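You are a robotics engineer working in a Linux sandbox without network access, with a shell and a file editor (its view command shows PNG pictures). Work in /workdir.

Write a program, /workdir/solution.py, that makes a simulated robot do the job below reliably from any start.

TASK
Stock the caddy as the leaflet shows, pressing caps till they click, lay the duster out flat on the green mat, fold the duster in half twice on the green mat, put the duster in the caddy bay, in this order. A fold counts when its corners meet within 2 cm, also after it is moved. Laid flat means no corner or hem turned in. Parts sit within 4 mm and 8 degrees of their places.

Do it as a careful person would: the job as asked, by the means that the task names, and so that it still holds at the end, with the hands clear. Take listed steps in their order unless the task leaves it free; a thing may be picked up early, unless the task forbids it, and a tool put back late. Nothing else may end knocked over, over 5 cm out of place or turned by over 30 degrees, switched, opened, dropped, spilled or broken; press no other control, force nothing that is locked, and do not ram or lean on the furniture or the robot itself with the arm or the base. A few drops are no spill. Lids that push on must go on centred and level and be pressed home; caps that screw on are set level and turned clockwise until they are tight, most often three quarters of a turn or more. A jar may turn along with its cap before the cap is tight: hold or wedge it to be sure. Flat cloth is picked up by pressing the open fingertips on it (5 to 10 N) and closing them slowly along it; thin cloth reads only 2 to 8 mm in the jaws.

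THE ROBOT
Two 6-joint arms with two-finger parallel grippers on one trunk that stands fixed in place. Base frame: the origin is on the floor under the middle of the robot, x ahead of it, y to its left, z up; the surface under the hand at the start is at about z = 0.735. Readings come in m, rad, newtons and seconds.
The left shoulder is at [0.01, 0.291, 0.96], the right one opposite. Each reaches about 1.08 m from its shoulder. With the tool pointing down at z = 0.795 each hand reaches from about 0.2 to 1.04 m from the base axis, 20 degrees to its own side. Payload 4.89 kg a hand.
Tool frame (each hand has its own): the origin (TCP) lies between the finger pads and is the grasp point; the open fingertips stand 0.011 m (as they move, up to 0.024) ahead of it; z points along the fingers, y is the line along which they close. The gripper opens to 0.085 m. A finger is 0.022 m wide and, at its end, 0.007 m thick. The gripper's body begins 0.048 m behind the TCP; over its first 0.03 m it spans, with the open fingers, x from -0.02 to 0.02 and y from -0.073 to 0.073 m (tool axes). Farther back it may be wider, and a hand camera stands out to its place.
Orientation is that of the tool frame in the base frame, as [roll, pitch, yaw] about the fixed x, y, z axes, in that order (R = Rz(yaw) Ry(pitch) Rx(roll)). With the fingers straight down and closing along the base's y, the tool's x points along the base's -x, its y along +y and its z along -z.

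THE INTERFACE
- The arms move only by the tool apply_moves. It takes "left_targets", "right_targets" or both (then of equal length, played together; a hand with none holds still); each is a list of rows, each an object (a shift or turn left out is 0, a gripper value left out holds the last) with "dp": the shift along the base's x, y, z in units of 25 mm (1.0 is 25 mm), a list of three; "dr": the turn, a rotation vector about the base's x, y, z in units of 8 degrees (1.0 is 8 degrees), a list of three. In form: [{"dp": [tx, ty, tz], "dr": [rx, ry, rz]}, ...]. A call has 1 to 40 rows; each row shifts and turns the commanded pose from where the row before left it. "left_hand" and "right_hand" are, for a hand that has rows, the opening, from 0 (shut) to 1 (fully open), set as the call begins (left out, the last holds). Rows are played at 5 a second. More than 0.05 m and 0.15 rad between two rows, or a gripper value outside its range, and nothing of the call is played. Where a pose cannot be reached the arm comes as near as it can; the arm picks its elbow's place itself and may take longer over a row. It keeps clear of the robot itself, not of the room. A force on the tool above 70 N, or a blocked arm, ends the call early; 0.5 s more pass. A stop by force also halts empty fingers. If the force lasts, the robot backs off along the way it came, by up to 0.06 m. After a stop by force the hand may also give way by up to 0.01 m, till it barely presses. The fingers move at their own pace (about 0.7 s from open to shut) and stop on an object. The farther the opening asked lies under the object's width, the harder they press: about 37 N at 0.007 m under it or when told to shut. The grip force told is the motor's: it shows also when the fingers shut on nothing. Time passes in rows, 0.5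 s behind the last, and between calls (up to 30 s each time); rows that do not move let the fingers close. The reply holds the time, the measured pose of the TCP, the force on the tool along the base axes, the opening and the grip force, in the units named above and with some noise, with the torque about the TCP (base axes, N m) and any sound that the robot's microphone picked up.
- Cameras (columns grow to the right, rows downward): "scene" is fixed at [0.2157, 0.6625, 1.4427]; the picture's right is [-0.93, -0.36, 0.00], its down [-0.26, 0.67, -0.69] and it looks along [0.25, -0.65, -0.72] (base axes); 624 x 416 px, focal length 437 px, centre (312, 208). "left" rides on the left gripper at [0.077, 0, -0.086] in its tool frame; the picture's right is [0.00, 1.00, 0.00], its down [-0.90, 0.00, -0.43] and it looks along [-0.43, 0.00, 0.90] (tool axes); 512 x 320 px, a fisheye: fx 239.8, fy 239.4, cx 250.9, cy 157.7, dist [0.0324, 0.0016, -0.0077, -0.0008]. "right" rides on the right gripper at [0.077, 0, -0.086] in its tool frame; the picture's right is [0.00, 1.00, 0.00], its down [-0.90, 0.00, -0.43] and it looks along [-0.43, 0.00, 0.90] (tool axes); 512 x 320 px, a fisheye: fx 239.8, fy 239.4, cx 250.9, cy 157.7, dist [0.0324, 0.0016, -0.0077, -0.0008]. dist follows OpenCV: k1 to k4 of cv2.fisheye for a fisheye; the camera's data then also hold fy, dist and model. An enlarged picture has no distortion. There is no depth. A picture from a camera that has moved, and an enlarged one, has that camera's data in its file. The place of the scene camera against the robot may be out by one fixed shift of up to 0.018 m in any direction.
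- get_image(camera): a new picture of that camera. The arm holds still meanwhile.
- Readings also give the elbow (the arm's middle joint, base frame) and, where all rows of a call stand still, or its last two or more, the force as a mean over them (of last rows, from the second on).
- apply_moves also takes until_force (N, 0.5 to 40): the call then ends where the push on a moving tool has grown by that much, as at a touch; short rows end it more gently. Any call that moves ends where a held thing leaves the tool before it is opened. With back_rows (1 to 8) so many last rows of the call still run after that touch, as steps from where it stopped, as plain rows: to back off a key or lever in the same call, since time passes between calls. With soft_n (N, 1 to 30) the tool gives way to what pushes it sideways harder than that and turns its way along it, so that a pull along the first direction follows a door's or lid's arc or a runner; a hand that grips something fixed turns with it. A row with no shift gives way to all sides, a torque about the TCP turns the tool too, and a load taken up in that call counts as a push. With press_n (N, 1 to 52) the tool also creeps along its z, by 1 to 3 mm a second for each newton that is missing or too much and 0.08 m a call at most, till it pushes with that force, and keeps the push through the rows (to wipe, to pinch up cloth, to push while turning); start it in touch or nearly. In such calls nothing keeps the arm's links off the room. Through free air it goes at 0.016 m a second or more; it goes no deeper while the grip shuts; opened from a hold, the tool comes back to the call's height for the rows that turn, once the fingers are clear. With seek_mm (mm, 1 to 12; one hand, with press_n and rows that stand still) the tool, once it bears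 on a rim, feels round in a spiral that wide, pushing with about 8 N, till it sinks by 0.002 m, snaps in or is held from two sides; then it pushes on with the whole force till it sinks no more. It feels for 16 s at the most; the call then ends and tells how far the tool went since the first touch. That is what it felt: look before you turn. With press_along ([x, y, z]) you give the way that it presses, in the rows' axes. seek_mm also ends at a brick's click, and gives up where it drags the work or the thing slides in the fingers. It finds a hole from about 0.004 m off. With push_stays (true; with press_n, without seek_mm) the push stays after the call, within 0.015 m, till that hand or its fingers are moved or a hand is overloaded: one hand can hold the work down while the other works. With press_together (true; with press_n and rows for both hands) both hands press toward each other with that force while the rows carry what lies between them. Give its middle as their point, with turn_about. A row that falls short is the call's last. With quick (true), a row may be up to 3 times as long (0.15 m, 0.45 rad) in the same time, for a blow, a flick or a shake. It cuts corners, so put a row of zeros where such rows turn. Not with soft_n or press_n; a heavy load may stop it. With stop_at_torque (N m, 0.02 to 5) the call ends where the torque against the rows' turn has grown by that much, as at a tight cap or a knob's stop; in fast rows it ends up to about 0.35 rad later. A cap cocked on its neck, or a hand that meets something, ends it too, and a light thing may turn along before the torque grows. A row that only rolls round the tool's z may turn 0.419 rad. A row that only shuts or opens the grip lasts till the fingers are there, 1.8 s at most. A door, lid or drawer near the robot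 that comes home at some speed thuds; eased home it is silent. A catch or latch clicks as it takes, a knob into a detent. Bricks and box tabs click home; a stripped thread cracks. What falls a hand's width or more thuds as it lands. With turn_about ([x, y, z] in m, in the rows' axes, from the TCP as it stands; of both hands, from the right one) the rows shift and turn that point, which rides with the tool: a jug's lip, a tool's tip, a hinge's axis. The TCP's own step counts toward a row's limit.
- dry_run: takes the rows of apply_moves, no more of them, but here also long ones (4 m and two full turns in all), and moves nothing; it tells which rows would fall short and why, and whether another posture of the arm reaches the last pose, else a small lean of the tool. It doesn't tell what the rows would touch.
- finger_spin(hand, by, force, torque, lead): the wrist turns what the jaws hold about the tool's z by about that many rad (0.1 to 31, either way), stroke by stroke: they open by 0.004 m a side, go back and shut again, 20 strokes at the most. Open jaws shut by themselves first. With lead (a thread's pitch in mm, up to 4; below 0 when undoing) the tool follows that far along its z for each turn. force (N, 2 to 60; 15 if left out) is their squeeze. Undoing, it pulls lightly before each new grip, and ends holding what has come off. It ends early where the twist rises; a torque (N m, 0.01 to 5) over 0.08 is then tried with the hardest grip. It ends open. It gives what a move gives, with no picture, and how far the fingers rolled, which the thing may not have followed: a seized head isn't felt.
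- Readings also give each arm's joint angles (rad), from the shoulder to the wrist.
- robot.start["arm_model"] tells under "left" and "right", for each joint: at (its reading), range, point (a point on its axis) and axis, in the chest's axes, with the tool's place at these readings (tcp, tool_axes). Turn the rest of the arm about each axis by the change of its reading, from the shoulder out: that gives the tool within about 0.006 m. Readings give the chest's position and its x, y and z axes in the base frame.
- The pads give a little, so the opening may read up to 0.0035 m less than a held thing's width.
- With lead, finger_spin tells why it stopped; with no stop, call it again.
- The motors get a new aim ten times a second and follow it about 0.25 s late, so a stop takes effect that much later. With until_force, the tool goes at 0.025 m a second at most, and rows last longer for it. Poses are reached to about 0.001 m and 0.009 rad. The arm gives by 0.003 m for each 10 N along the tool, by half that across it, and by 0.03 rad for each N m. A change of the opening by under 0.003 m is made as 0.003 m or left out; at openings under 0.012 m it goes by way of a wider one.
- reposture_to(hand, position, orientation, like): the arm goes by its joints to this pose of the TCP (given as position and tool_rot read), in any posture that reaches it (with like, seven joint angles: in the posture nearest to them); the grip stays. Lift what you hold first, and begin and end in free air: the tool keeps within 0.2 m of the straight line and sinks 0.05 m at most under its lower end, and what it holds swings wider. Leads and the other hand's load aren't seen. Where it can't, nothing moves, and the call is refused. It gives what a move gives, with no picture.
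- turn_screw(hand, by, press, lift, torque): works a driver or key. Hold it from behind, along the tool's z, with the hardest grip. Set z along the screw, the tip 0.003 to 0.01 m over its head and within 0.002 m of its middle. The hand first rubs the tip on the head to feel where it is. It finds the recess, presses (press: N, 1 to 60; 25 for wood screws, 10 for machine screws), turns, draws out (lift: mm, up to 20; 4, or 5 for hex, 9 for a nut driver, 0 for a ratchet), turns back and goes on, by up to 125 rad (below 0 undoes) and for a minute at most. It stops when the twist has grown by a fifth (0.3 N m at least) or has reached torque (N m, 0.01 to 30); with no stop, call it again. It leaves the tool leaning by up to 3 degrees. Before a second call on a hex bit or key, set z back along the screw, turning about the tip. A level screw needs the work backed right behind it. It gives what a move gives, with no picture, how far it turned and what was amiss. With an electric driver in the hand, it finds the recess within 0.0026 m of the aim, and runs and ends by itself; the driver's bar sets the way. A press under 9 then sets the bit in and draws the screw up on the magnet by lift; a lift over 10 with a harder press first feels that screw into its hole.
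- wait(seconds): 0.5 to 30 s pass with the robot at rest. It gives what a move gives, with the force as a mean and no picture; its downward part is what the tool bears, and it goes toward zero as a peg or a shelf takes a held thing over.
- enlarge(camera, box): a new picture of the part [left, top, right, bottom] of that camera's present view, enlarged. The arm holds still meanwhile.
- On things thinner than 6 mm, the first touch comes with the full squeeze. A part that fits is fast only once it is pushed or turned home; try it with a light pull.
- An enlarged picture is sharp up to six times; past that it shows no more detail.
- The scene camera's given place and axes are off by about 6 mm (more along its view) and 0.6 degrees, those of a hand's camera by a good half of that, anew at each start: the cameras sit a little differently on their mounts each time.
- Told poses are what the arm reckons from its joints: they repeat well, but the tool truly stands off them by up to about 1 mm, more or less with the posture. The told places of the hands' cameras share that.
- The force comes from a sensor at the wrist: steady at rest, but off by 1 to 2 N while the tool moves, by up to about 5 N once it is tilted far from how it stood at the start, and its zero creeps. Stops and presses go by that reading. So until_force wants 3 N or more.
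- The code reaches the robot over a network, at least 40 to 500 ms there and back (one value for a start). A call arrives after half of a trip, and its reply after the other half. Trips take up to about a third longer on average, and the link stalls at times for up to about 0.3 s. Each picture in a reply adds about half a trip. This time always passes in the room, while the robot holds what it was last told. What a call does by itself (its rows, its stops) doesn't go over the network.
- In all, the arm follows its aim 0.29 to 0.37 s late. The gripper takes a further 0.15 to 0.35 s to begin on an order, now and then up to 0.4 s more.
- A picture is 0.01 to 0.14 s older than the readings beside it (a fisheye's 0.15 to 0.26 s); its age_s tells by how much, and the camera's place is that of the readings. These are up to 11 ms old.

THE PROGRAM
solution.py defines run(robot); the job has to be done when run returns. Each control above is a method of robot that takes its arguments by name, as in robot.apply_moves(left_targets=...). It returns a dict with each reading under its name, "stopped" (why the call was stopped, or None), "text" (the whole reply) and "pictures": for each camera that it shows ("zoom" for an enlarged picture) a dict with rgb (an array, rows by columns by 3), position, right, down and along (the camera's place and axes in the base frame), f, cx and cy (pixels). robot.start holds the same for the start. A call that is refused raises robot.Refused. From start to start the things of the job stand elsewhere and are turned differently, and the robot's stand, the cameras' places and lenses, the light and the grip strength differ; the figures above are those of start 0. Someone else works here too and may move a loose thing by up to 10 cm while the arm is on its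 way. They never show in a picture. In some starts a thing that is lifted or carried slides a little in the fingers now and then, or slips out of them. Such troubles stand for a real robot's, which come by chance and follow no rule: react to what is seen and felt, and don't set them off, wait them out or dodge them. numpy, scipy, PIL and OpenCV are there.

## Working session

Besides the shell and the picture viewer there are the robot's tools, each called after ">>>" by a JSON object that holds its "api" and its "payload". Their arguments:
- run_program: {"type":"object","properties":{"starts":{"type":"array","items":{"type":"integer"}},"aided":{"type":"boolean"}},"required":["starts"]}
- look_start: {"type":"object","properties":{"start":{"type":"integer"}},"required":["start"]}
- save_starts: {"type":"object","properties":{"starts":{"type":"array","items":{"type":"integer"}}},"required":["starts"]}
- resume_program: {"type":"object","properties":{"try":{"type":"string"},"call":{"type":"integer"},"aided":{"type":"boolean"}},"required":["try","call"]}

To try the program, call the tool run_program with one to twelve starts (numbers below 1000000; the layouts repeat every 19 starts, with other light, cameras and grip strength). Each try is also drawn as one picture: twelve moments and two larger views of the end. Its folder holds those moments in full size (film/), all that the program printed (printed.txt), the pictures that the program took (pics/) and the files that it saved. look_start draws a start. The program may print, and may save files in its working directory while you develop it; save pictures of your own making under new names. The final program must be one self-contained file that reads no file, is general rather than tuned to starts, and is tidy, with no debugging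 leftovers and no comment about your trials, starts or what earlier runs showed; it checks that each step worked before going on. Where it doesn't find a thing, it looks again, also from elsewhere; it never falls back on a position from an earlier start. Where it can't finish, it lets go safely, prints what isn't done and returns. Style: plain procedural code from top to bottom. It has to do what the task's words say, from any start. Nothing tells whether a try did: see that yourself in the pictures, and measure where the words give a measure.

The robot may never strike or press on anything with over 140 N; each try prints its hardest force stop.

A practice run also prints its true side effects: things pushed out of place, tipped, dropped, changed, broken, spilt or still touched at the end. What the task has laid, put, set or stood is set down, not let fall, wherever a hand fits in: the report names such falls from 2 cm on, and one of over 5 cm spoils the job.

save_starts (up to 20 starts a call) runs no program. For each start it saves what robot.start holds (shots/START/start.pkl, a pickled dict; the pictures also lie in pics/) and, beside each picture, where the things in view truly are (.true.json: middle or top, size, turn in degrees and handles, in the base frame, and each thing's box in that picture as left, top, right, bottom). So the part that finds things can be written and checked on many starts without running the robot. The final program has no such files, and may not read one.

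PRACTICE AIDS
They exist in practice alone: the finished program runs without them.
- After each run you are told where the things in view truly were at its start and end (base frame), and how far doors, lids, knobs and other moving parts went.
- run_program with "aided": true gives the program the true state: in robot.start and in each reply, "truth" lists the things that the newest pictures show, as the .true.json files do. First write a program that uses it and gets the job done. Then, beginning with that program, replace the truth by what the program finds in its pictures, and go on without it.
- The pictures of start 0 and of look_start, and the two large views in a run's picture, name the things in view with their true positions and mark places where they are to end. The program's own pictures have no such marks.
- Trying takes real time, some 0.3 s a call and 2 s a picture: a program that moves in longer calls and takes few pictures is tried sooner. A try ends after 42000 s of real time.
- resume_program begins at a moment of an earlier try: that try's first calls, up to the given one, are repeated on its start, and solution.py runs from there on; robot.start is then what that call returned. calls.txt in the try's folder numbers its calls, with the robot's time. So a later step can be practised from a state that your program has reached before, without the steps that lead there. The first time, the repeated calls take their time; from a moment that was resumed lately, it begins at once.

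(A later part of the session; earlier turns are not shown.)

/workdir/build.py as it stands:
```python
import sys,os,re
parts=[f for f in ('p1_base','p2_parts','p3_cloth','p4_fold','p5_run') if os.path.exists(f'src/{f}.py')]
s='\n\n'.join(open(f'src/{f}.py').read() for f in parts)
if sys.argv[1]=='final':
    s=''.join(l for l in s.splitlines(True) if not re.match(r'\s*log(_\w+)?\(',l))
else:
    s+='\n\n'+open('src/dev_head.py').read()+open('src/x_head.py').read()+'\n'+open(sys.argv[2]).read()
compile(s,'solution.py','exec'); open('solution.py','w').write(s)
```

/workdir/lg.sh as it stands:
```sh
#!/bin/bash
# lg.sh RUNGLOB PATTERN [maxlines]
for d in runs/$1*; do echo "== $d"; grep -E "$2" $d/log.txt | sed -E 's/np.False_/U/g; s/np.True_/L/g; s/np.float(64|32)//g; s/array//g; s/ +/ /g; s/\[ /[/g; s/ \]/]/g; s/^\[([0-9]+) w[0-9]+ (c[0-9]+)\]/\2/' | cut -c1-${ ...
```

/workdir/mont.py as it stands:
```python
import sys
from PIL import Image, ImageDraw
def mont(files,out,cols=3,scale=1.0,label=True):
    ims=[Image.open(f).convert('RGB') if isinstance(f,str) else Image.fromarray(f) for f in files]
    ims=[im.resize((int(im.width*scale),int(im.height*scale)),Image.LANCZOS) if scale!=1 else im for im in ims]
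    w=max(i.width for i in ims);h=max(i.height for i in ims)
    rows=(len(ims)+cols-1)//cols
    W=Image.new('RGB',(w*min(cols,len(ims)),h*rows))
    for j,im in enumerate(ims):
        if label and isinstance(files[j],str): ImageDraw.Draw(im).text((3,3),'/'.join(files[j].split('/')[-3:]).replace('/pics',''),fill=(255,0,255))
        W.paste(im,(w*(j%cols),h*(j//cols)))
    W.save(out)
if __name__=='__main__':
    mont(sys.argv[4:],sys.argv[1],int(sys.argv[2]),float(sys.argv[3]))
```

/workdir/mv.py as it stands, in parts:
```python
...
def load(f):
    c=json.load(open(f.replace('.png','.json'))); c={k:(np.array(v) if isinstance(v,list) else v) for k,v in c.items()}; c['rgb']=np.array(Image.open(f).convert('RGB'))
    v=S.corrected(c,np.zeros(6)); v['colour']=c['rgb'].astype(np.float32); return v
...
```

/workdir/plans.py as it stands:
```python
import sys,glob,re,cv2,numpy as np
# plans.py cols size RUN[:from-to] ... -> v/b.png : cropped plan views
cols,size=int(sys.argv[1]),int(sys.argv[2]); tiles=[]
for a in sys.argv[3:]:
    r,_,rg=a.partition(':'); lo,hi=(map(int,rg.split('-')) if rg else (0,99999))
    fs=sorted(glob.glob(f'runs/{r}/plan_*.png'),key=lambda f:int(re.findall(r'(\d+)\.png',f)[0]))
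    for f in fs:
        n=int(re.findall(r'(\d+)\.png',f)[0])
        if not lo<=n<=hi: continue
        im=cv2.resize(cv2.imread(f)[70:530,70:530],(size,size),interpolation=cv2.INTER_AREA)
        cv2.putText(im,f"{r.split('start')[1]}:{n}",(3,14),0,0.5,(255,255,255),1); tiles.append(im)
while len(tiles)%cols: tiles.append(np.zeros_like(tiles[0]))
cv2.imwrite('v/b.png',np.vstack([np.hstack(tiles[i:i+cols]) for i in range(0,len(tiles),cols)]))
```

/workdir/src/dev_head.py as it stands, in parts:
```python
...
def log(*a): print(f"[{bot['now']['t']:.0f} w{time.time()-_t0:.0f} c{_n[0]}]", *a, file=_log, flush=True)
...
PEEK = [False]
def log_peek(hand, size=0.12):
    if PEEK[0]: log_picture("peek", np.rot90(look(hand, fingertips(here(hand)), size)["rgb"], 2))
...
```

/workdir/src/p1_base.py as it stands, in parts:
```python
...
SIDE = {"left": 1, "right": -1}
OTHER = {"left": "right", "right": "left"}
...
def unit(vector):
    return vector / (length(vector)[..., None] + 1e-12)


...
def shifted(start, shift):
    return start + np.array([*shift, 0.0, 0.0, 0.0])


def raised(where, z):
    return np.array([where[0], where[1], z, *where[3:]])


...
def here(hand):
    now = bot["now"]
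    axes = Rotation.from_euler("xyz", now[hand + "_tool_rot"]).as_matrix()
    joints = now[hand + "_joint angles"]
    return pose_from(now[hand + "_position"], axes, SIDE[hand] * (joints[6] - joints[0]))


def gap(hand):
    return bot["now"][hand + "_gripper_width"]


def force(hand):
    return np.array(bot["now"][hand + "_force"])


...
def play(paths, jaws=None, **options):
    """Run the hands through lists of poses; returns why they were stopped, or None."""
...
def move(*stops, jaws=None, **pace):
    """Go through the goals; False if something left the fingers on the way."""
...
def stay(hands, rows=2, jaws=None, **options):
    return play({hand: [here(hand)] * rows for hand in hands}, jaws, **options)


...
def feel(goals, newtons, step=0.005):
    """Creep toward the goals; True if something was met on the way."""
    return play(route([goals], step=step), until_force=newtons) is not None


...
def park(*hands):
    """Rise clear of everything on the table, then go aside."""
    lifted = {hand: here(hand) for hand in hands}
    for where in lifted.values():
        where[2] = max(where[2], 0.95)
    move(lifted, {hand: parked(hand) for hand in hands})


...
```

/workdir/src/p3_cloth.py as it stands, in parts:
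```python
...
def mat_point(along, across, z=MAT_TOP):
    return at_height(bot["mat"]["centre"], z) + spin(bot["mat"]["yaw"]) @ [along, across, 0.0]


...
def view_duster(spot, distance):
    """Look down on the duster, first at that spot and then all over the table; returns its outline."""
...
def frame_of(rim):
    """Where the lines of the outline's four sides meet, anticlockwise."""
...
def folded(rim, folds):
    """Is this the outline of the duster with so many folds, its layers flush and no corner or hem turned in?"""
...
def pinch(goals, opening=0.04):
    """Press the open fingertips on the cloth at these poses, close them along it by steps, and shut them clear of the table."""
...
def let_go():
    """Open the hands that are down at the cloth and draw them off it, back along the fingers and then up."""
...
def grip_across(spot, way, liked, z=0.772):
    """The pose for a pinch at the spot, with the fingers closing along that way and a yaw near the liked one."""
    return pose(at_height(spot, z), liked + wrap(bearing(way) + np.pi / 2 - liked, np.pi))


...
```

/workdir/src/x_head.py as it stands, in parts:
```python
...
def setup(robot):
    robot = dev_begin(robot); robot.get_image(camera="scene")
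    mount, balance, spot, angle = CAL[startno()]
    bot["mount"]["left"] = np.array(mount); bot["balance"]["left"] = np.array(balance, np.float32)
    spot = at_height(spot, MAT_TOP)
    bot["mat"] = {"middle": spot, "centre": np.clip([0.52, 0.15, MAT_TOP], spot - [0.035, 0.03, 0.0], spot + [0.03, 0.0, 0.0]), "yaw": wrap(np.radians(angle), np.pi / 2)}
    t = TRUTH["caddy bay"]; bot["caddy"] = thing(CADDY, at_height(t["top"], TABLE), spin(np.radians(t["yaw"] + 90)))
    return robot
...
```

View /workdir/v/b.png

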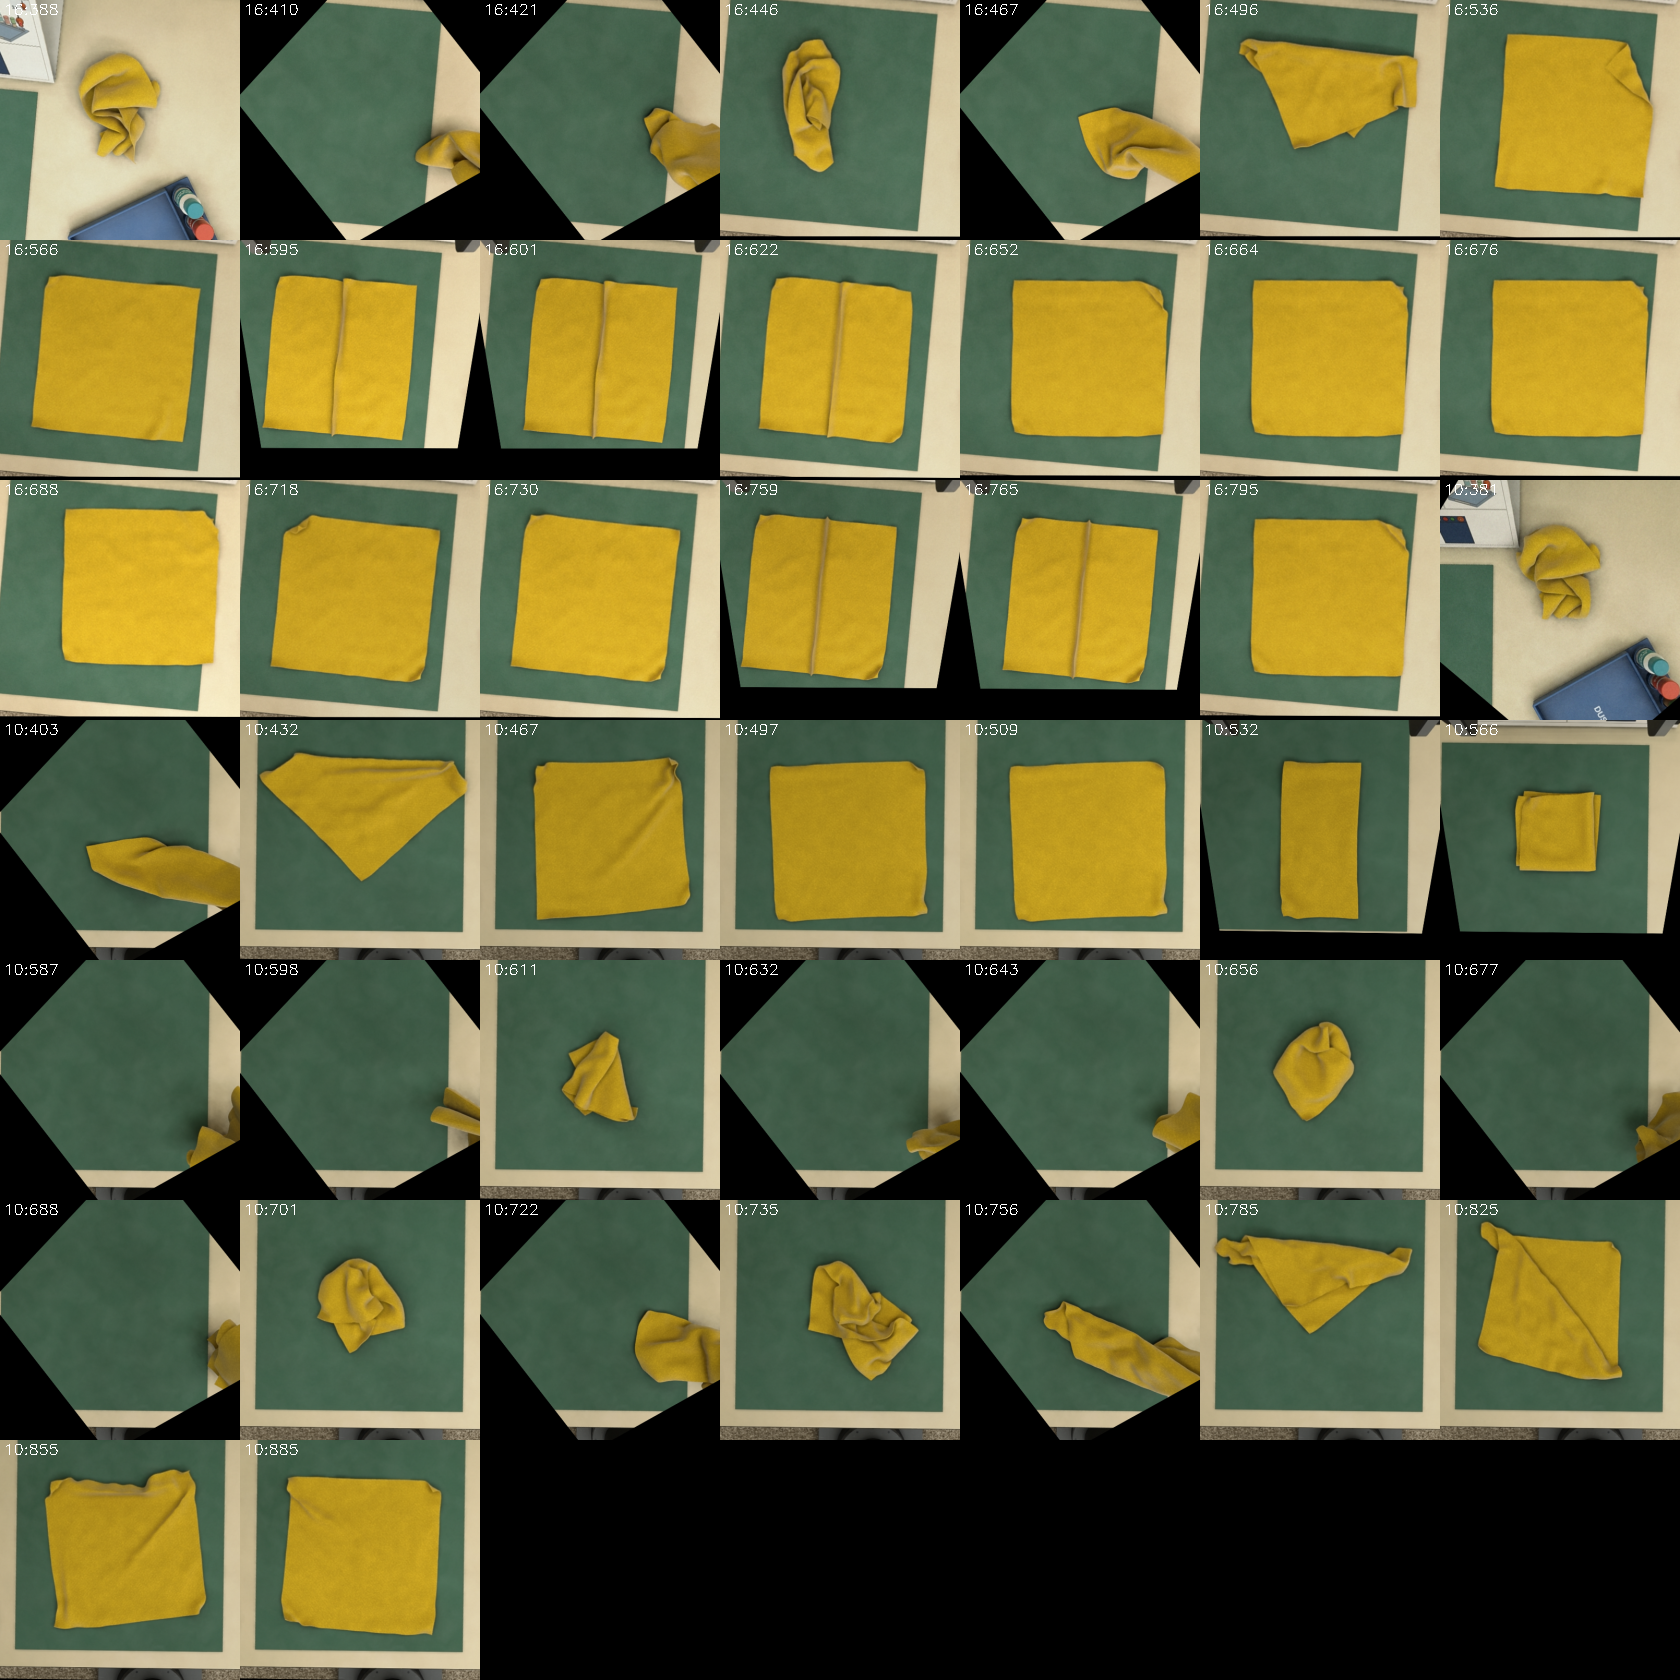

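```bash
cd /workdir && grep -E "c(578|579|586)\]" runs/054_start16/log.txt | cut -c1-220; W=150 ./lg.sh 054_start10 '.' 999 | awk '/^c5(3[2-9]|[4-6][0-9]) /' | sed 's/, /,/g'; echo; W=170 ./lg.sh 054_start13 . 22 | head -14| sed 's/, /,/g'; python3 plans.py 10 165 054_start13 054_start3 054_start6
```

```text
[834 w2532 c578] DRY left hand would fall short: row 2, 3 (row 2: joint 6 at its end (1 is at the shoulder); short by 0.033 m and 0.017 rad; another posture of t
[834 w2533 c579] DRY left hand would fall short: row 2, 3 (row 2: joint 6 at its end (1 is at the shoulder); short by 0.033 m and 0.017 rad; another posture of t
[834 w2538 c586] DRY left hand would fall short: row 2, 3 (row 2: joint 6 at its end (1 is at the shoulder); short by 0.033 m and 0.017 rad; another posture of t
c532 T view 0.5 0.758 [[418,149,752],[417,170,758],[704,171,748],[694,172,738]]
c532 folded? 1 share 0.5 [-2. 1. 1. 1.] [2. 1. 4. 9.] -4 6
c532 STAGE 2 0
c543 scooped right 2 0.0 0.0004 0.0101
c553 scooped left 2 0.0 -0.0001 0.0024
c554 T scooped 0.49 0.76 [[-8,-21,-23],[-11,-8,-9],[277,-9,-20],[267,-8,-30]]
c557 T placed 0.26 0.772 [[11,-29,-14],[9,-12,-6],[26,-14,-28],[13,-12,-38]]
c566 T view 0.27 0.766 [[696,159,754],[699,180,752],[708,171,749],[694,172,738]]
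c566 folded? 2 share 0.27 [1. 1. 2. 19.] [3. 4. 12. 6.] -3 8
c566 folded? 1 share 0.27
c566 folded? 0 share 0.27
c566 STAGE 0 0

== runs/054_start13
c606 DRY left hand would fall short: row 6,7 (row 6: joint 6 at its end (1 is at the shoulder); short by 0.061 m and 0.611 rad; another posture of t
c607 edge lay flip
c618 pinched ['right','left'] [0.0027,0.002] [0.7635,0.7652]
c621 span 0.242 [-0.1 -1.4 -0.6] [0.5 1.9 2.] 0.002 0.0027
c622 T stretched 0.1 1.085 [[-4,-17,-22],[20,-255,-22],[25,-170,-246],[3,-32,-301]]
c630 TXT right hand out of reach,approached as far as the arm can: row 1 (row 1: joint 3 at its end (1 is at the shoulder); short by 0.013 m and 0.0 rad)
c631 TXT right hand out of reach,approached as far as the arm can: row 2 (row 2: joint 3 at its end (1 is at the shoulder); short by 0.017 m and 0.0 rad)
c632 TXT right hand out of reach,approached as far as the arm can: row 1 (row 1: joint 3 at its end (1 is at the shoulder); short by 0.009 m and 0.0 rad)
c632 FAILED ~~~~~~~~~~~^^
 File "solution.py",line 1482,in pack_duster
 set_down()
 ~~~~~~~~^^
 File "solution.py",line 1214,in set_down
```

View /workdir/v/b.png

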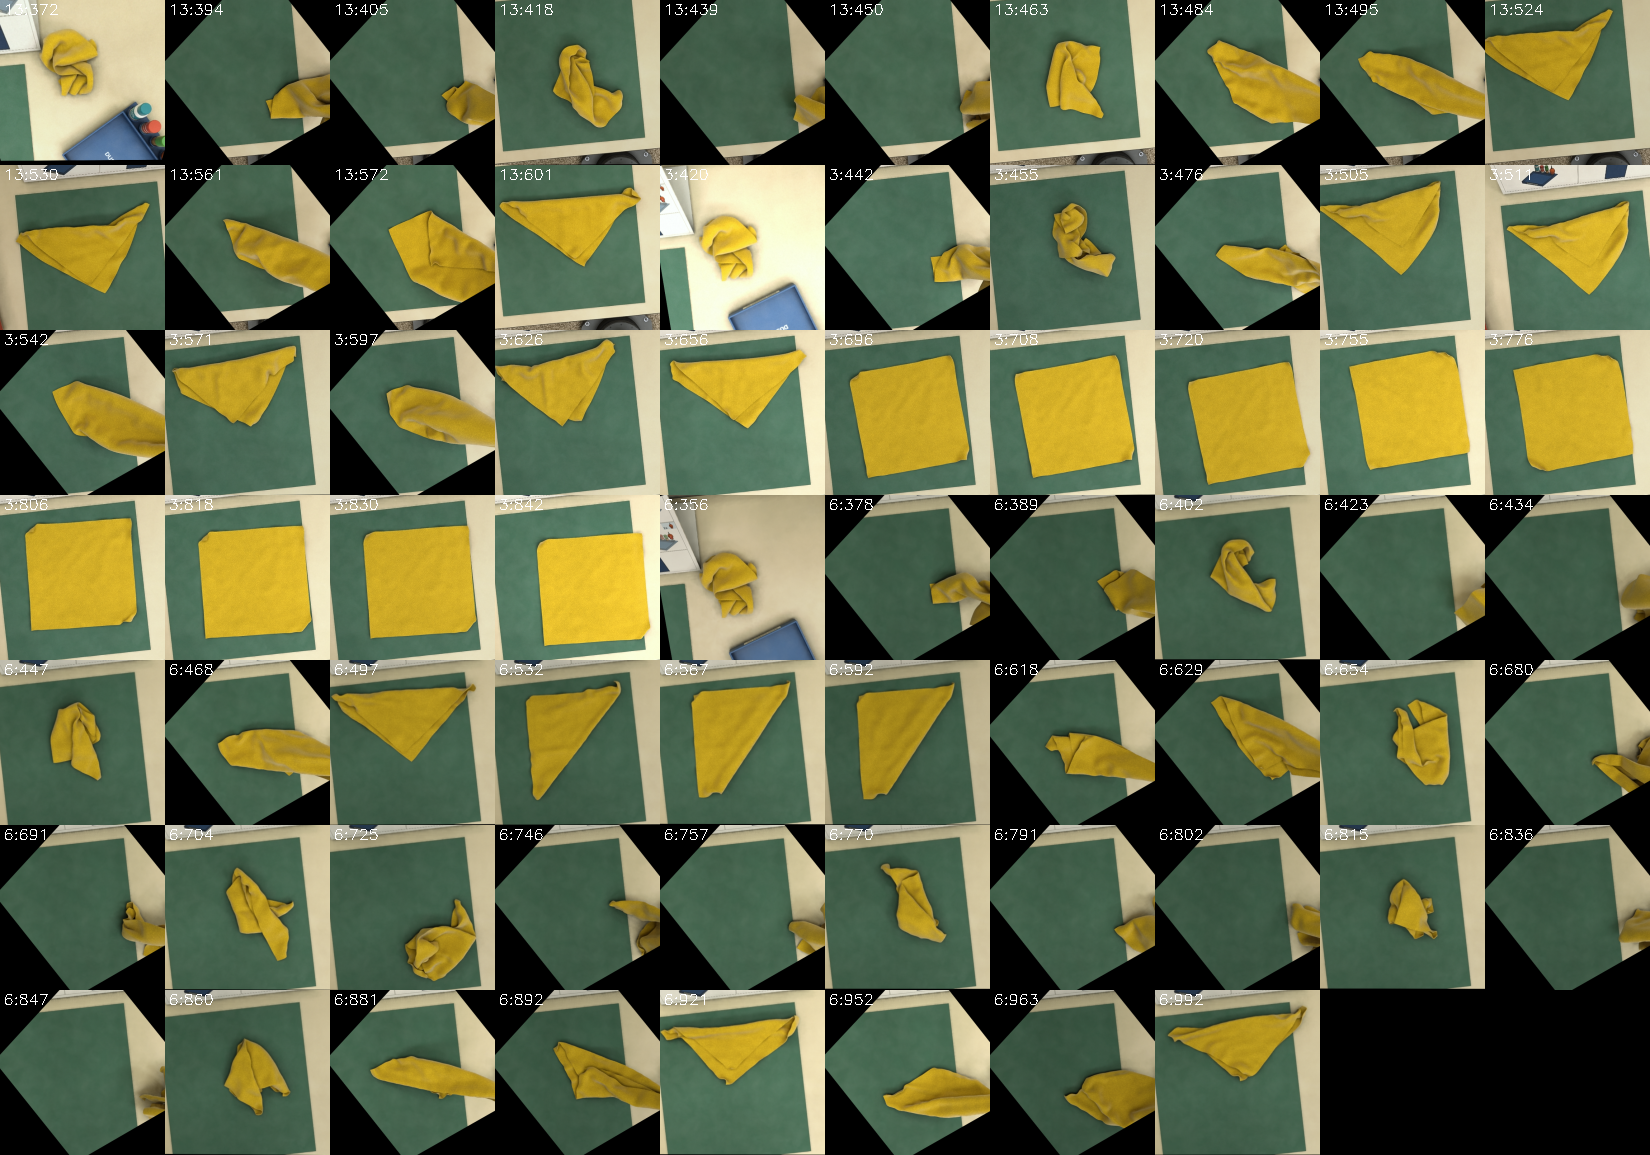

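```bash
cd /workdir && python3 - <<'E'
import cv2,numpy as np
from scipy import ndimage
rows=[]
for r,ns in (('16',(566,652,664,688,718,730,795)),('3',(696,708,720,806,818,830,842))):
  top=[];bot_=[]
  for n in ns:
    im=cv2.imread(f'runs/054_start{r}/plan_{n}.png'); h=cv2.cvtColor(im,cv2.COLOR_BGR2HSV)
    m=((h[...,0]>18)&(h[...,0]<33)&(h[...,1]>140)).astype(np.uint8)
    c=max(cv2.findContours(m,0,1)[0],key=len); b=cv2.boxPoints(cv2.minAreaRect(c)); mid=b.mean(0)
    b=sorted(b.tolist(),key=lambda p:(p[1]>mid[1],p[0]>mid[0])); t=[]
    for p in b:
        p=np.array(p); q=p+(mid-p)*0.12; t.append(cv2.resize(cv2.getRectSubPix(im,(56,56),tuple(map(float,q))),(112,112),interpolation=cv2.INTER_CUBIC))
    tile=np.vstack([np.hstack(t[:2]),np.hstack(t[2:])]); tile=cv2.copyMakeBorder(tile,2,2,2,2,0); cv2.putText(tile,f"{r}:{n}",(85,115),0,.5,(255,255,255),1); top.append(tile)
  rows.append(np.hstack(top))
cv2.imwrite('v/b.png',np.vstack(rows))
E
for s in 13 3 6; do W=175 ./lg.sh 054_start$s 'edges|edge lay|joint|body' 999 | sed 's/, /,/g; s/hand would fall short//; s/(1 is at the shoulder)//; s/; another.*//; s/; no clear.*//' | awk '{k=$2 $3 $4 $5 $6 $7 $8; if (k!=p) print; p=k}' | grep -v "edges \[\]" | awk -F' ' '{n=substr($1,2)+0; if (n>490 && n<680 || $1=="==") print}' | head -14; done
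```

```text
== runs/054_start13
c530 edges [(0.37,[0.68,0.5],[0.53,0.25]),(1.16,[0.53,0.25],[0.78,0.13])]
c531 DRY left : row 6,7 (row 6: joint 6 at its end ; short by 0.041 m and 0.384 rad
c536 DRY right : row 7,8 (row 7: joint 6 at its end ; short by 0.052 m and 0.314 rad
c540 DRY right : row 8,9 (row 8: joint 6 at its end ; short by 0.051 m and 0.332 rad
c601 edges [(0.7,[0.69,0.47],[0.53,0.24]),(1.09,[0.53,0.24],[0.71,0.08])]
c602 DRY left : row 6,7 (row 6: joint 6 at its end ; short by 0.061 m and 0.611 rad
c607 edge lay flip
c630 TXT right hand out of reach,approached as far as the arm can: row 1 (row 1: joint 3 at its end ; short by 0.013 m and 0.0 rad)
== runs/054_start3
c511 edges [(0.71,[0.63,0.39],[0.45,0.16]),(1.39,[0.45,0.16],[0.7,0.06])]
c512 DRY left : row 6,7 (row 6: joint 6 at its end ; short by 0.043 m and 0.454 rad
c517 DRY right : row 6,7,8 (row 6: joint 6 at its end ; short by 0.006 m and 0.07 rad
c518 DRY right : row 7,8,9 (row 7: joint 6 at its end ; short by 0.018 m and 0.157 rad
c571 edges [(2.67,[0.63,0.36],[0.49,0.2])]
c572 DRY left : row 6,7,8 (row 6: joint 6 at its end ; short by 0.013 m and 0.14 rad
c626 edges [(2.0,[0.72,0.08],[0.64,0.39])]
c627 edge lay same
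c656 edges [(1.13,[0.48,0.14],[0.68,-0.01]),(1.23,[0.66,0.36],[0.48,0.14]),(1.29,[0.61,0.35],[0.48,0.14])]
c657 DRY right : row 6,7 (row 6: joint 6 at its end ; short by 0.006 m and 0.07 rad
c662 DRY left : row 6,7,8 (row 6: joint 6 at its end ; short by 0.029 m and 0.332 rad
c667 edge lay flip
== runs/054_start6
c497 edges [(0.69,[0.65,0.53],[0.47,0.31]),(1.86,[0.47,0.31],[0.67,0.13])]
c498 DRY left : row 6,7,8 (row 6: joint 6 at its end ; short by 0.026 m and 0.244 rad
c503 edge lay flip
c532 edges [(1.31,[0.64,0.45],[0.36,0.42]),(1.75,[0.68,0.2],[0.64,0.45])]
c533 DRY left : row 6,7,8 (row 6: joint 6 at its end ; short by 0.033 m and 0.401 rad
c538 edge lay same
c567 edges [(1.26,[0.65,0.44],[0.37,0.42])]
c568 DRY left : row 6,7,8 (row 6: joint 6 at its end ; short by 0.035 m and 0.436 rad
c592 edges [(1.19,[0.65,0.44],[0.36,0.42])]
c593 DRY left : row 6,7,8 (row 6: joint 6 at its end ; short by 0.036 m and 0.454 rad
c654 edges [(2.78,[0.4,0.2],[0.6,0.19])]
```

View /workdir/v/b.png

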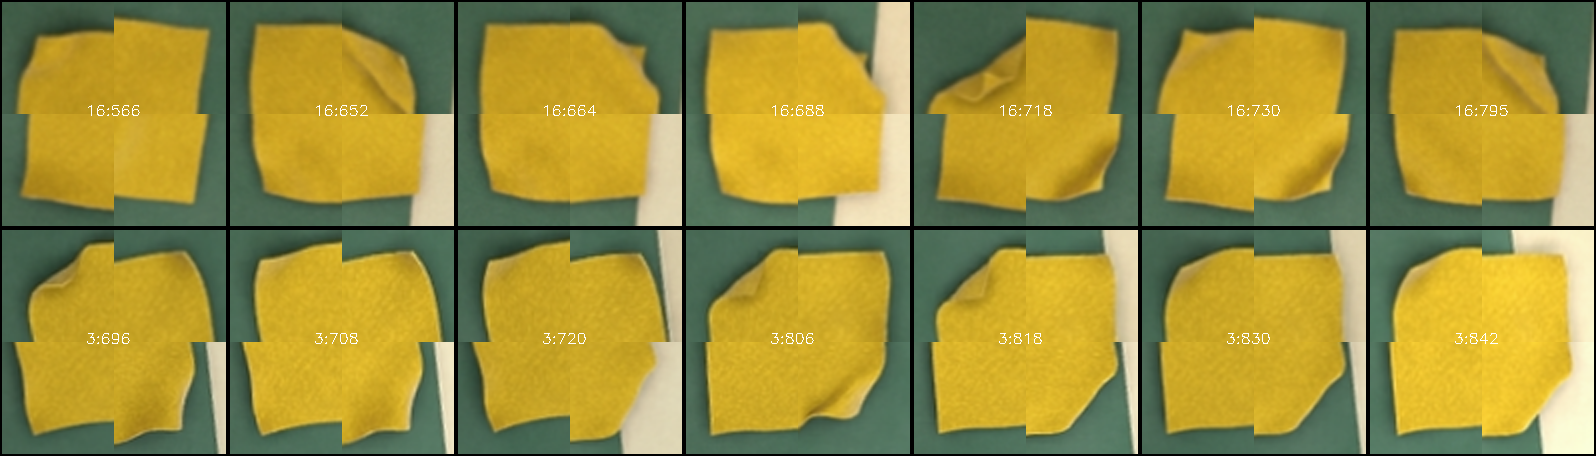

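```bash
cd /workdir
cat > corners.py <<'E'
import sys,glob,re,cv2,numpy as np
# corners.py cols RUN[:from-to] ... -> v/b.png : the four corners of each plan view
cols=int(sys.argv[1]); tiles=[]
for a in sys.argv[2:]:
  r,_,rg=a.partition(':'); lo,hi=(map(int,rg.split('-')) if rg else (0,99999))
  for f in sorted(glob.glob(f'runs/{r}*/plan_*.png'),key=lambda f:int(re.findall(r'(\d+)\.png',f)[0])):
    n=int(re.findall(r'(\d+)\.png',f)[0])
    if not lo<=n<=hi: continue
    im=cv2.imread(f); h=cv2.cvtColor(im,cv2.COLOR_BGR2HSV)
    m=((h[...,0]>18)&(h[...,0]<33)&(h[...,1]>140)).astype(np.uint8)
    c=max(cv2.findContours(m,0,1)[0],key=len); b=cv2.boxPoints(cv2.minAreaRect(c)); mid=b.mean(0)
    b=sorted(b.tolist(),key=lambda p:(p[1]>mid[1],p[0]>mid[0])); t=[]
    for p in b:
        p=np.array(p); q=p+(mid-p)*0.12; t.append(cv2.resize(cv2.getRectSubPix(im,(56,56),tuple(map(float,q))),(112,112),interpolation=cv2.INTER_CUBIC))
    tile=np.vstack([np.hstack(t[:2]),np.hstack(t[2:])]); tile=cv2.copyMakeBorder(tile,2,2,2,2,0); cv2.putText(tile,f"{n}",(95,115),0,.5,(255,255,255),1); tiles.append(tile)
while len(tiles)%cols and len(tiles)>cols: tiles.append(np.zeros_like(tiles[0]))
cv2.imwrite('v/b.png',np.vstack([np.hstack(tiles[i:i+cols]) for i in range(0,len(tiles),cols)]))
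E
cat > src/m_x.py <<'E'
def draw_out(rim, k, extra=0.002):
    frame = frame_of(rim); corner, middle = frame[k], frame.mean(0)
    hand = "left" if corner[1] > middle[1] else "right"
    out = unit(corner - middle); tip = rim[np.argmax(rim @ out)]; lack = (corner - tip) @ out
    first = grip_across(tip - 0.024 * out, out, -SIDE[hand] * 0.6)
    park(OTHER[hand])
    move({hand: raised(first, 0.88)}, {hand: raised(first, 0.785)}, jaws={hand: 0.036})
    feel({hand: raised(here(hand), 0.752)}, 3); stay([hand], 2, press_n=5); log("down", hand, round(lack, 4), here(hand)[2].round(4), force(hand)); log_peek(hand, 0.09)
    z = here(hand)[2]
    for run in np.linspace(0, lack + extra, 2 + int((lack + extra) / 0.008))[1:]:
        play({hand: [raised(shifted(first, [*(run / 2 * out), 0]), here(hand)[2])]}, {hand: 0.036 + run}, press_n=5); log("open", gap(hand), here(hand)[2].round(4), force(hand))
    log_peek(hand, 0.09)
    move({hand: raised(here(hand), 0.79)}, step=0.008); move({hand: raised(here(hand), 0.88)})
def run(robot):
    robot = setup(robot); PEEK[0] = True
    try:
        rim = view_duster(mat_point(0, 0), 0.55); folded(rim, 0)
        frame = frame_of(rim); near = sorted(frame[np.argsort(frame[:, 0])[:2]], key=lambda c: -c[1])
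        grips = {h: grip_across(c + 0.022 * unit(frame.mean(0) - c), frame.mean(0) - c, 0.0) for h, c in zip(SIDE, near)}
        pinch(grips, 0.046); let_go()
        rim = view_duster(mat_point(0, 0), 0.55); folded(rim, 0)
        frame = frame_of(rim)
        for k in np.argsort(frame @ [1, -0.5])[:3]: draw_out(rim, k)
        rim = view_duster(mat_point(0, 0), 0.55); folded(rim, 0)
    except Exception:
        log(traceback.format_exc()[-600:])
E
python3 build.py dev src/m_x.py
```

```text
(no output)
```

>>> {"api": "resume_program", "payload": {"try": "032_start0", "call": 172, "aided": true}}

```text
start 0: the program ran to its end; ended at 390 s after 65 calls; force stops 0; side effects: none; picture: runs/055_start0/film.png
truly, at the start (base frame, m): cleaning caddy middle [0.417, -0.156, 0.748], turned -88.0 degrees; cleaner bottle middle [0.706, -0.31, 0.779], turned -120.0 degrees; swab tube middle [0.391, -0.35, 0.77], turned -94.0 degrees; dusting brush middle [0.513, -0.306, 0.775], turned -5.0 degrees; air blower middle [0.398, -0.481, 0.787], turned 50.0 degrees; bottle cap middle [0.591, -0.359, 0.747], turned 0.0 degrees; tube cap middle [0.521, -0.357, 0.745], turned -156.0 degrees; brush cap middle [0.323, -0.324, 0.749], turned 140.0 degrees; duster middle [0.694, -0.178, 0.755], its own corners [[0.612, -0.231, 0.739], [0.607, -0.146, 0.741], [0.744, -0.201, 0.755], [0.746, -0.27, 0.736]], 21% lying open; green mat top [0.458, 0.171, 0.737], turned -86.0 degrees; caddy bay top [0.393, -0.156, 0.741], turned -88.0 degrees; radio housing middle [0.563, -0.574, 0.795], turned -86.0 degrees; short antenna middle [0.628, -0.499, 0.784], turned 94.0 degrees; channel knob middle [0.46, -0.531, 0.745], turned 94.0 degrees; antenna holder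 middle [0.628, -0.499, 0.747], turned -86.0 degrees; volume knob middle [0.435, -0.612, 0.743], turned 94.0 degrees
truly, at the end (base frame, m): cleaning caddy middle [0.417, -0.156, 0.748], turned -88.0 degrees; cleaner bottle middle [0.706, -0.31, 0.779], turned -120.0 degrees; swab tube middle [0.391, -0.35, 0.77], turned -94.0 degrees; dusting brush middle [0.513, -0.306, 0.775], turned -5.0 degrees; air blower middle [0.398, -0.481, 0.787], turned 50.0 degrees; bottle cap middle [0.591, -0.359, 0.747], turned 0.0 degrees; tube cap middle [0.521, -0.357, 0.745], turned -156.0 degrees; brush cap middle [0.323, -0.324, 0.749], turned 140.0 degrees; duster middle [0.473, 0.137, 0.739], its own corners [[0.344, -0.03, 0.738], [0.316, 0.265, 0.738], [0.604, 0.299, 0.744], [0.61, 0.03, 0.755]], 98% lying open; green mat top [0.458, 0.171, 0.737], turned -86.0 degrees; caddy bay top [0.393, -0.156, 0.741], turned -88.0 degrees; radio housing middle [0.563, -0.574, 0.795], turned -86.0 degrees; short antenna middle [0.628, -0.499, 0.784], turned 94.0 degrees; channel knob middle [0.46, -0.531, 0.745], turned 94.0 degrees; antenna holder middle [0.628, -0.499, 0.747], turned -86.0 degrees; volume knob middle [0.435, -0.612, 0.743], turned 94.0 degrees
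truly, parts that move: spares carton right bottom flap turns from 90 (shut) to 0 (open) degrees: -0 at the start, -0 to -0 on the way, -0 at the end; spares carton right wall turns from 90 (shut) to 0 (open) degrees: 2 at the start, 2 to 2 on the way, 2 at the end; spares carton right top flap turns from 90 (shut) to 0 (open) degrees: -0 at the start, -0 to -0 on the way, -0 at the end; spares carton back top flap turns from 90 (shut) to 0 (open) degrees: 0 at the start, 0 to 0 on the way, 0 at the end; spares carton back wall turns from 90 (shut) to 0 (open) degrees: 178 at the start, 178 to 178 on the way, 178 at the end
```

```bash
cd /workdir && W=150 ./lg.sh 055 . 40; python3 corners.py 3 055; cp v/b.png v/c.png; python3 mont.py v/a.png 6 0.42 runs/055*/peek*.png; python3 - <<'E'
import cv2,numpy as np
a,c=cv2.imread('v/a.png'),cv2.imread('v/c.png'); w=max(a.shape[1],c.shape[1])
cv2.imwrite('v/b.png',np.vstack([np.pad(x,((0,0),(0,w-x.shape[1]),(0,0))) for x in (a,c)]))
E
```

```text
== runs/055_start0
c9 T view 0.97 0.755 [[357, -20, 738], [326, 266, 740], [612, 297, 750], [622, 32, 755]]
c9 folded? 0 share 0.97 [-8. -1. -0. 2.] [3. 4. 28. 7.] -2 21
c20 pinched ['right', 'left'] [0.0024, 0.0024] [0.7637, 0.7652]
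c29 T view 0.96 0.755 [[349, -23, 738], [328, 262, 738], [599, 292, 749], [610, 30, 755]]
c29 folded? 0 share 0.97 [-5. -5. -1. 2.] [15. 10. 29. 6.] -1 21
c33 down left 0.0131 0.7615 [0.8 0.3 4.1]
c35 open 0.0441 0.7603 [1.6 -0.1 1.5]
c36 open 0.0507 0.7594 [0.8 -0.2 1.3]
c43 down right 0.0096 0.7613 [-1.7 -0.7 7.1]
c45 open 0.0423 0.7607 [0.5 2.8 3.5]
c46 open 0.0477 0.7596 [1.5 2. 2.2]
c53 down left 0.0061 0.7611 [-1.1 0. 5.8]
c55 open 0.0399 0.7608 [-0.9 -0.4 3.9]
c56 open 0.0441 0.7603 [-0.4 -1.4 2.5]
c65 T view 0.98 0.755 [[344, -30, 738], [316, 265, 738], [604, 299, 744], [610, 30, 755]]
c65 folded? 0 share 0.98 [-5. -4. 2. 2.] [3. 3. 29. 1.] -2 21
```

View /workdir/v/b.png

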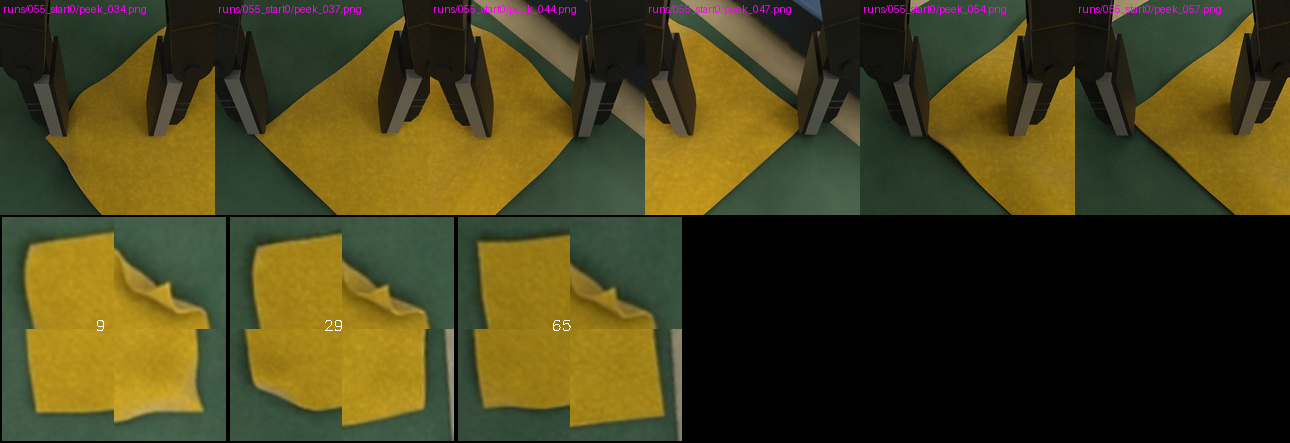

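```bash
cd /workdir; for s in 13 3 6 10; do echo -n "$s: "; W=175 ./lg.sh 054_start$s 'pinched|span|STAGE|hems' 999 | sed -E "s/ \[[0-9., ]+\]$//; s/pinched //; s/'//g; s/right/R/; s/left/L/; s/span ([0-9.]+).*/sp\1/; s/(c[0-9]+) STAGE.*/|\1/; s/^c[0-9]+ //; s/0\.00//g; s/hems /h/; s/, /,/g" | tail -n +2 | tr '\n' ' '; echo; done; echo; W=140 ./lg.sh 054_start0 'T caddy|T held|touch|ease|hold|T err|track|place' 999 | sed -n '9,24p'; grep -h STAGE runs/054_start10/log.txt | cut -d']' -f1 | tr '\n' ' '
```

```text
13: |c372 [R] [43] h0 h0 |c418 [R] [2] h0 h2 |c463 [R] [23] h0 h1 [L] [86] sp0.385 |c530 [R] [27] h0 h2 [L] [27] sp0.355 |c601 [R,L] [27,2] sp0.242 
3: |c420 [R] [49] h1 |c455 [R] [23] h1 [L] [23] sp0.332 |c511 [R] [23] h2 [L] [23] sp0.362 |c571 [R] [32] h2 [L] [23] sp0.349 |c626 [R,L] [35,32] sp0.338 |c656 [R,L] [23,2] sp0.243 |c696 |c708 |c720 [R,L] [29,2] sp0.236 |c755 [R,L] [0.0,23] |c776 [R,L] [23,23] sp0.271 |c806 |c818 |c830 |c842 
6: |c356 [R] [53] h0 h2 |c402 [R] [32] h0 h1 |c447 [R] [27] h1 [L] [25] sp0.337 |c497 [R,L] [25,25] sp0.23 |c532 [R,L] [35,32] sp0.227 |c567 [R] [0.0] |c592 [R] [27] h0 h1 [L] [08] |c654 [R] [25] h0 h1 |c704 [R] [88] |c725 [R] [32] h0 h0 |c770 [R] [2] h0 h2 |c815 [R] [85] h0 h0 |c860 [R] [6] h0 h1 [L] [35] sp0.333 |c921 [R] [6] h0 h0 [L] [25] sp0.353 |c992 
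10: |c381 [R] [35] h1 [L] [24] sp0.314 |c432 [R,L] [28,28] sp0.231 |c467 [R,L] [24,18] sp0.26 |c497 |c509 [R,L] [24,24] |c532 |c566 [R] [28] h0 h0 |c611 [R] [49] h0 h1 |c656 [R] [88] h0 h0 |c701 [R] [28] h1 |c735 [R] [24] h1 [L] [32] sp0.302 |c785 [R,L] [24,32] sp0.188 |c825 [R,L] [24,24] sp0.237 |c855 [R,L] [24,21] sp0.244 |c885 

c91 track [-0.7 0.1 0.] 0.0 0.027
c92 in place? bottle 0.89 [0. 0.6 0.]
c93 T placed bottle [1.2 0.4 43.3] 0
c105 T err [-0. 1. 0.5] 0
c113 track [0.7 -0.2 0.] 0.0 0.034
c114 hold 0.29 0.43 [-0. 0. -8.4] 0.0 0.0252
c114 hold 0.29 0.41 [13.6 0. -26.9] 45.1 0.0252
c114 T held [7.1 0.8 -41.7] 90
c114 T caddy [-1. -0.5] 0.1
c116 touch [0.4 -0. 15.3] [0.6 0.1 0.9]
c117 ease [0.6 -0. 15.] [-0.5 -0.2 9.2]
c120 track [-0.2 -0.3 0.] 0.0 0.039
c121 hold 0.43 0.43 [0. -0. -4.7] 0.0 0.0252
c121 hold 0.43 0.38 [12.4 -0. -16.9] 68.5 0.0252
c121 T held [7.3 0.8 -32.9] 90
c121 T caddy [-1.2 -0.9] -0.2
[555 w871 c381 [656 w1327 c432 [719 w1608 c467 [778 w1818 c497 [804 w1864 c509 [865 w2168 c532 [938 w2455 c566 [1035 w2997 c611 [1131 w3630 c656 [1228 w4171 c701 [1300 w4485 c735 [1402 w4923 c785 [1461 w5173 c825 [1522 w5439 c855 [1577 w5651 c885 
```

```bash
cd /workdir && for s in 0 13 3 6 10 16; do echo -n "$s: "; grep -E "CLICKS|\] hold|STOP|press [0-9]" runs/054_start$s/log.txt | awk '{n=substr($3,2)+0} n<425 && $4=="hold"{if(!(k++%2)) printf "h%s/%s ",$5,$6} $4=="CLICKS"{printf "C%s ",$5} n<425 && $4=="STOP"{printf "STOP%d ",n} $4=="press"{printf "p%s ",$5}'; echo; done; W=120 ./lg.sh 054_start3 'wall|T caddy \[0\.[0-9]+,' 8; python3 - <<'E'
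import pickle,cv2,numpy as np,glob
t=[]
for n in (105,108,114,121):
    f=glob.glob(f'/workdir/runs/054_start0/views/{n}.pkl')
    if f: t.append(cv2.resize(cv2.imdecode(pickle.load(open(f[0],'rb'))['png'],1),(260,260)))
t.append(cv2.resize(cv2.imread('/workdir/runs/054_start10/plan_566.png')[200:440,170:410],(260,260)))
cv2.imwrite('/workdir/v/b.png',np.hstack(t))
E
W=120 ./lg.sh 054_start0 'gripped|down|hover' 3
```

```text
0: h0.75/0.78 h0.29/0.43 h0.43/0.43 h0.42/0.41 h0.43/0.42 h0.43/0.43 h0.44/0.44 
13: h0.9/0.91 h0.83/0.93 p25 C1 h0.91/0.91 h0.91/0.93 p25 C1 h0.66/0.5 h0.91/0.91 p25 C1 h0.86/0.86 
3: h0.88/0.88 h0.92/0.91 p25 C1 h0.81/0.84 h0.92/0.92 p25 p35 C1 h0.69/0.63 h0.91/0.91 p25 C1 h0.86/0.87 
6: h0.92/0.93 h0.9/0.91 p25 C1 h0.83/0.88 h0.91/0.92 p25 C1 h0.69/0.69 h0.9/0.9 p25 C1 h0.9/0.91 
10: h0.9/0.91 h0.93/0.94 p25 C1 h0.85/0.89 h0.91/0.93 p25 C1 h0.67/0.62 h0.88/0.9 p25 p35 C1 h0.83/0.83 
16: h0.88/0.89 h0.92/0.93 p25 C1 h0.88/0.9 h0.85/0.93 p25 C1 h0.67/0.69 h0.9/0.91 p25 C1 h0.85/0.87 
== runs/054_start3
c396 wall 1 -0.01 2.16 [0.0006 0.0005 0.0005] [-0.3 0.6 0.2]
c397 wall gap 0.0041 [-1. 0.5 0.7] [0.01, 0.04, 0.06]
c399 T caddy [0.483, -0.077, 0.755] -8.0 3 0.0043 [0.4 1.2 -4.3] [-0.21, 0.33, 0.05]
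c402 T caddy [0.48, -0.255, 0.757] 116.0 4 0.0049 [0.2 1.1 -4.1] [-0.27, -0.26, -0.13]
== runs/054_start0
c105 hover bottle cap 0.85 yaw 0.7 0.0 crowd 0.81
c108 down ((0.9), ([0.8, 1.4, 0.]))
c109 gripped 0.0267 36.4
```

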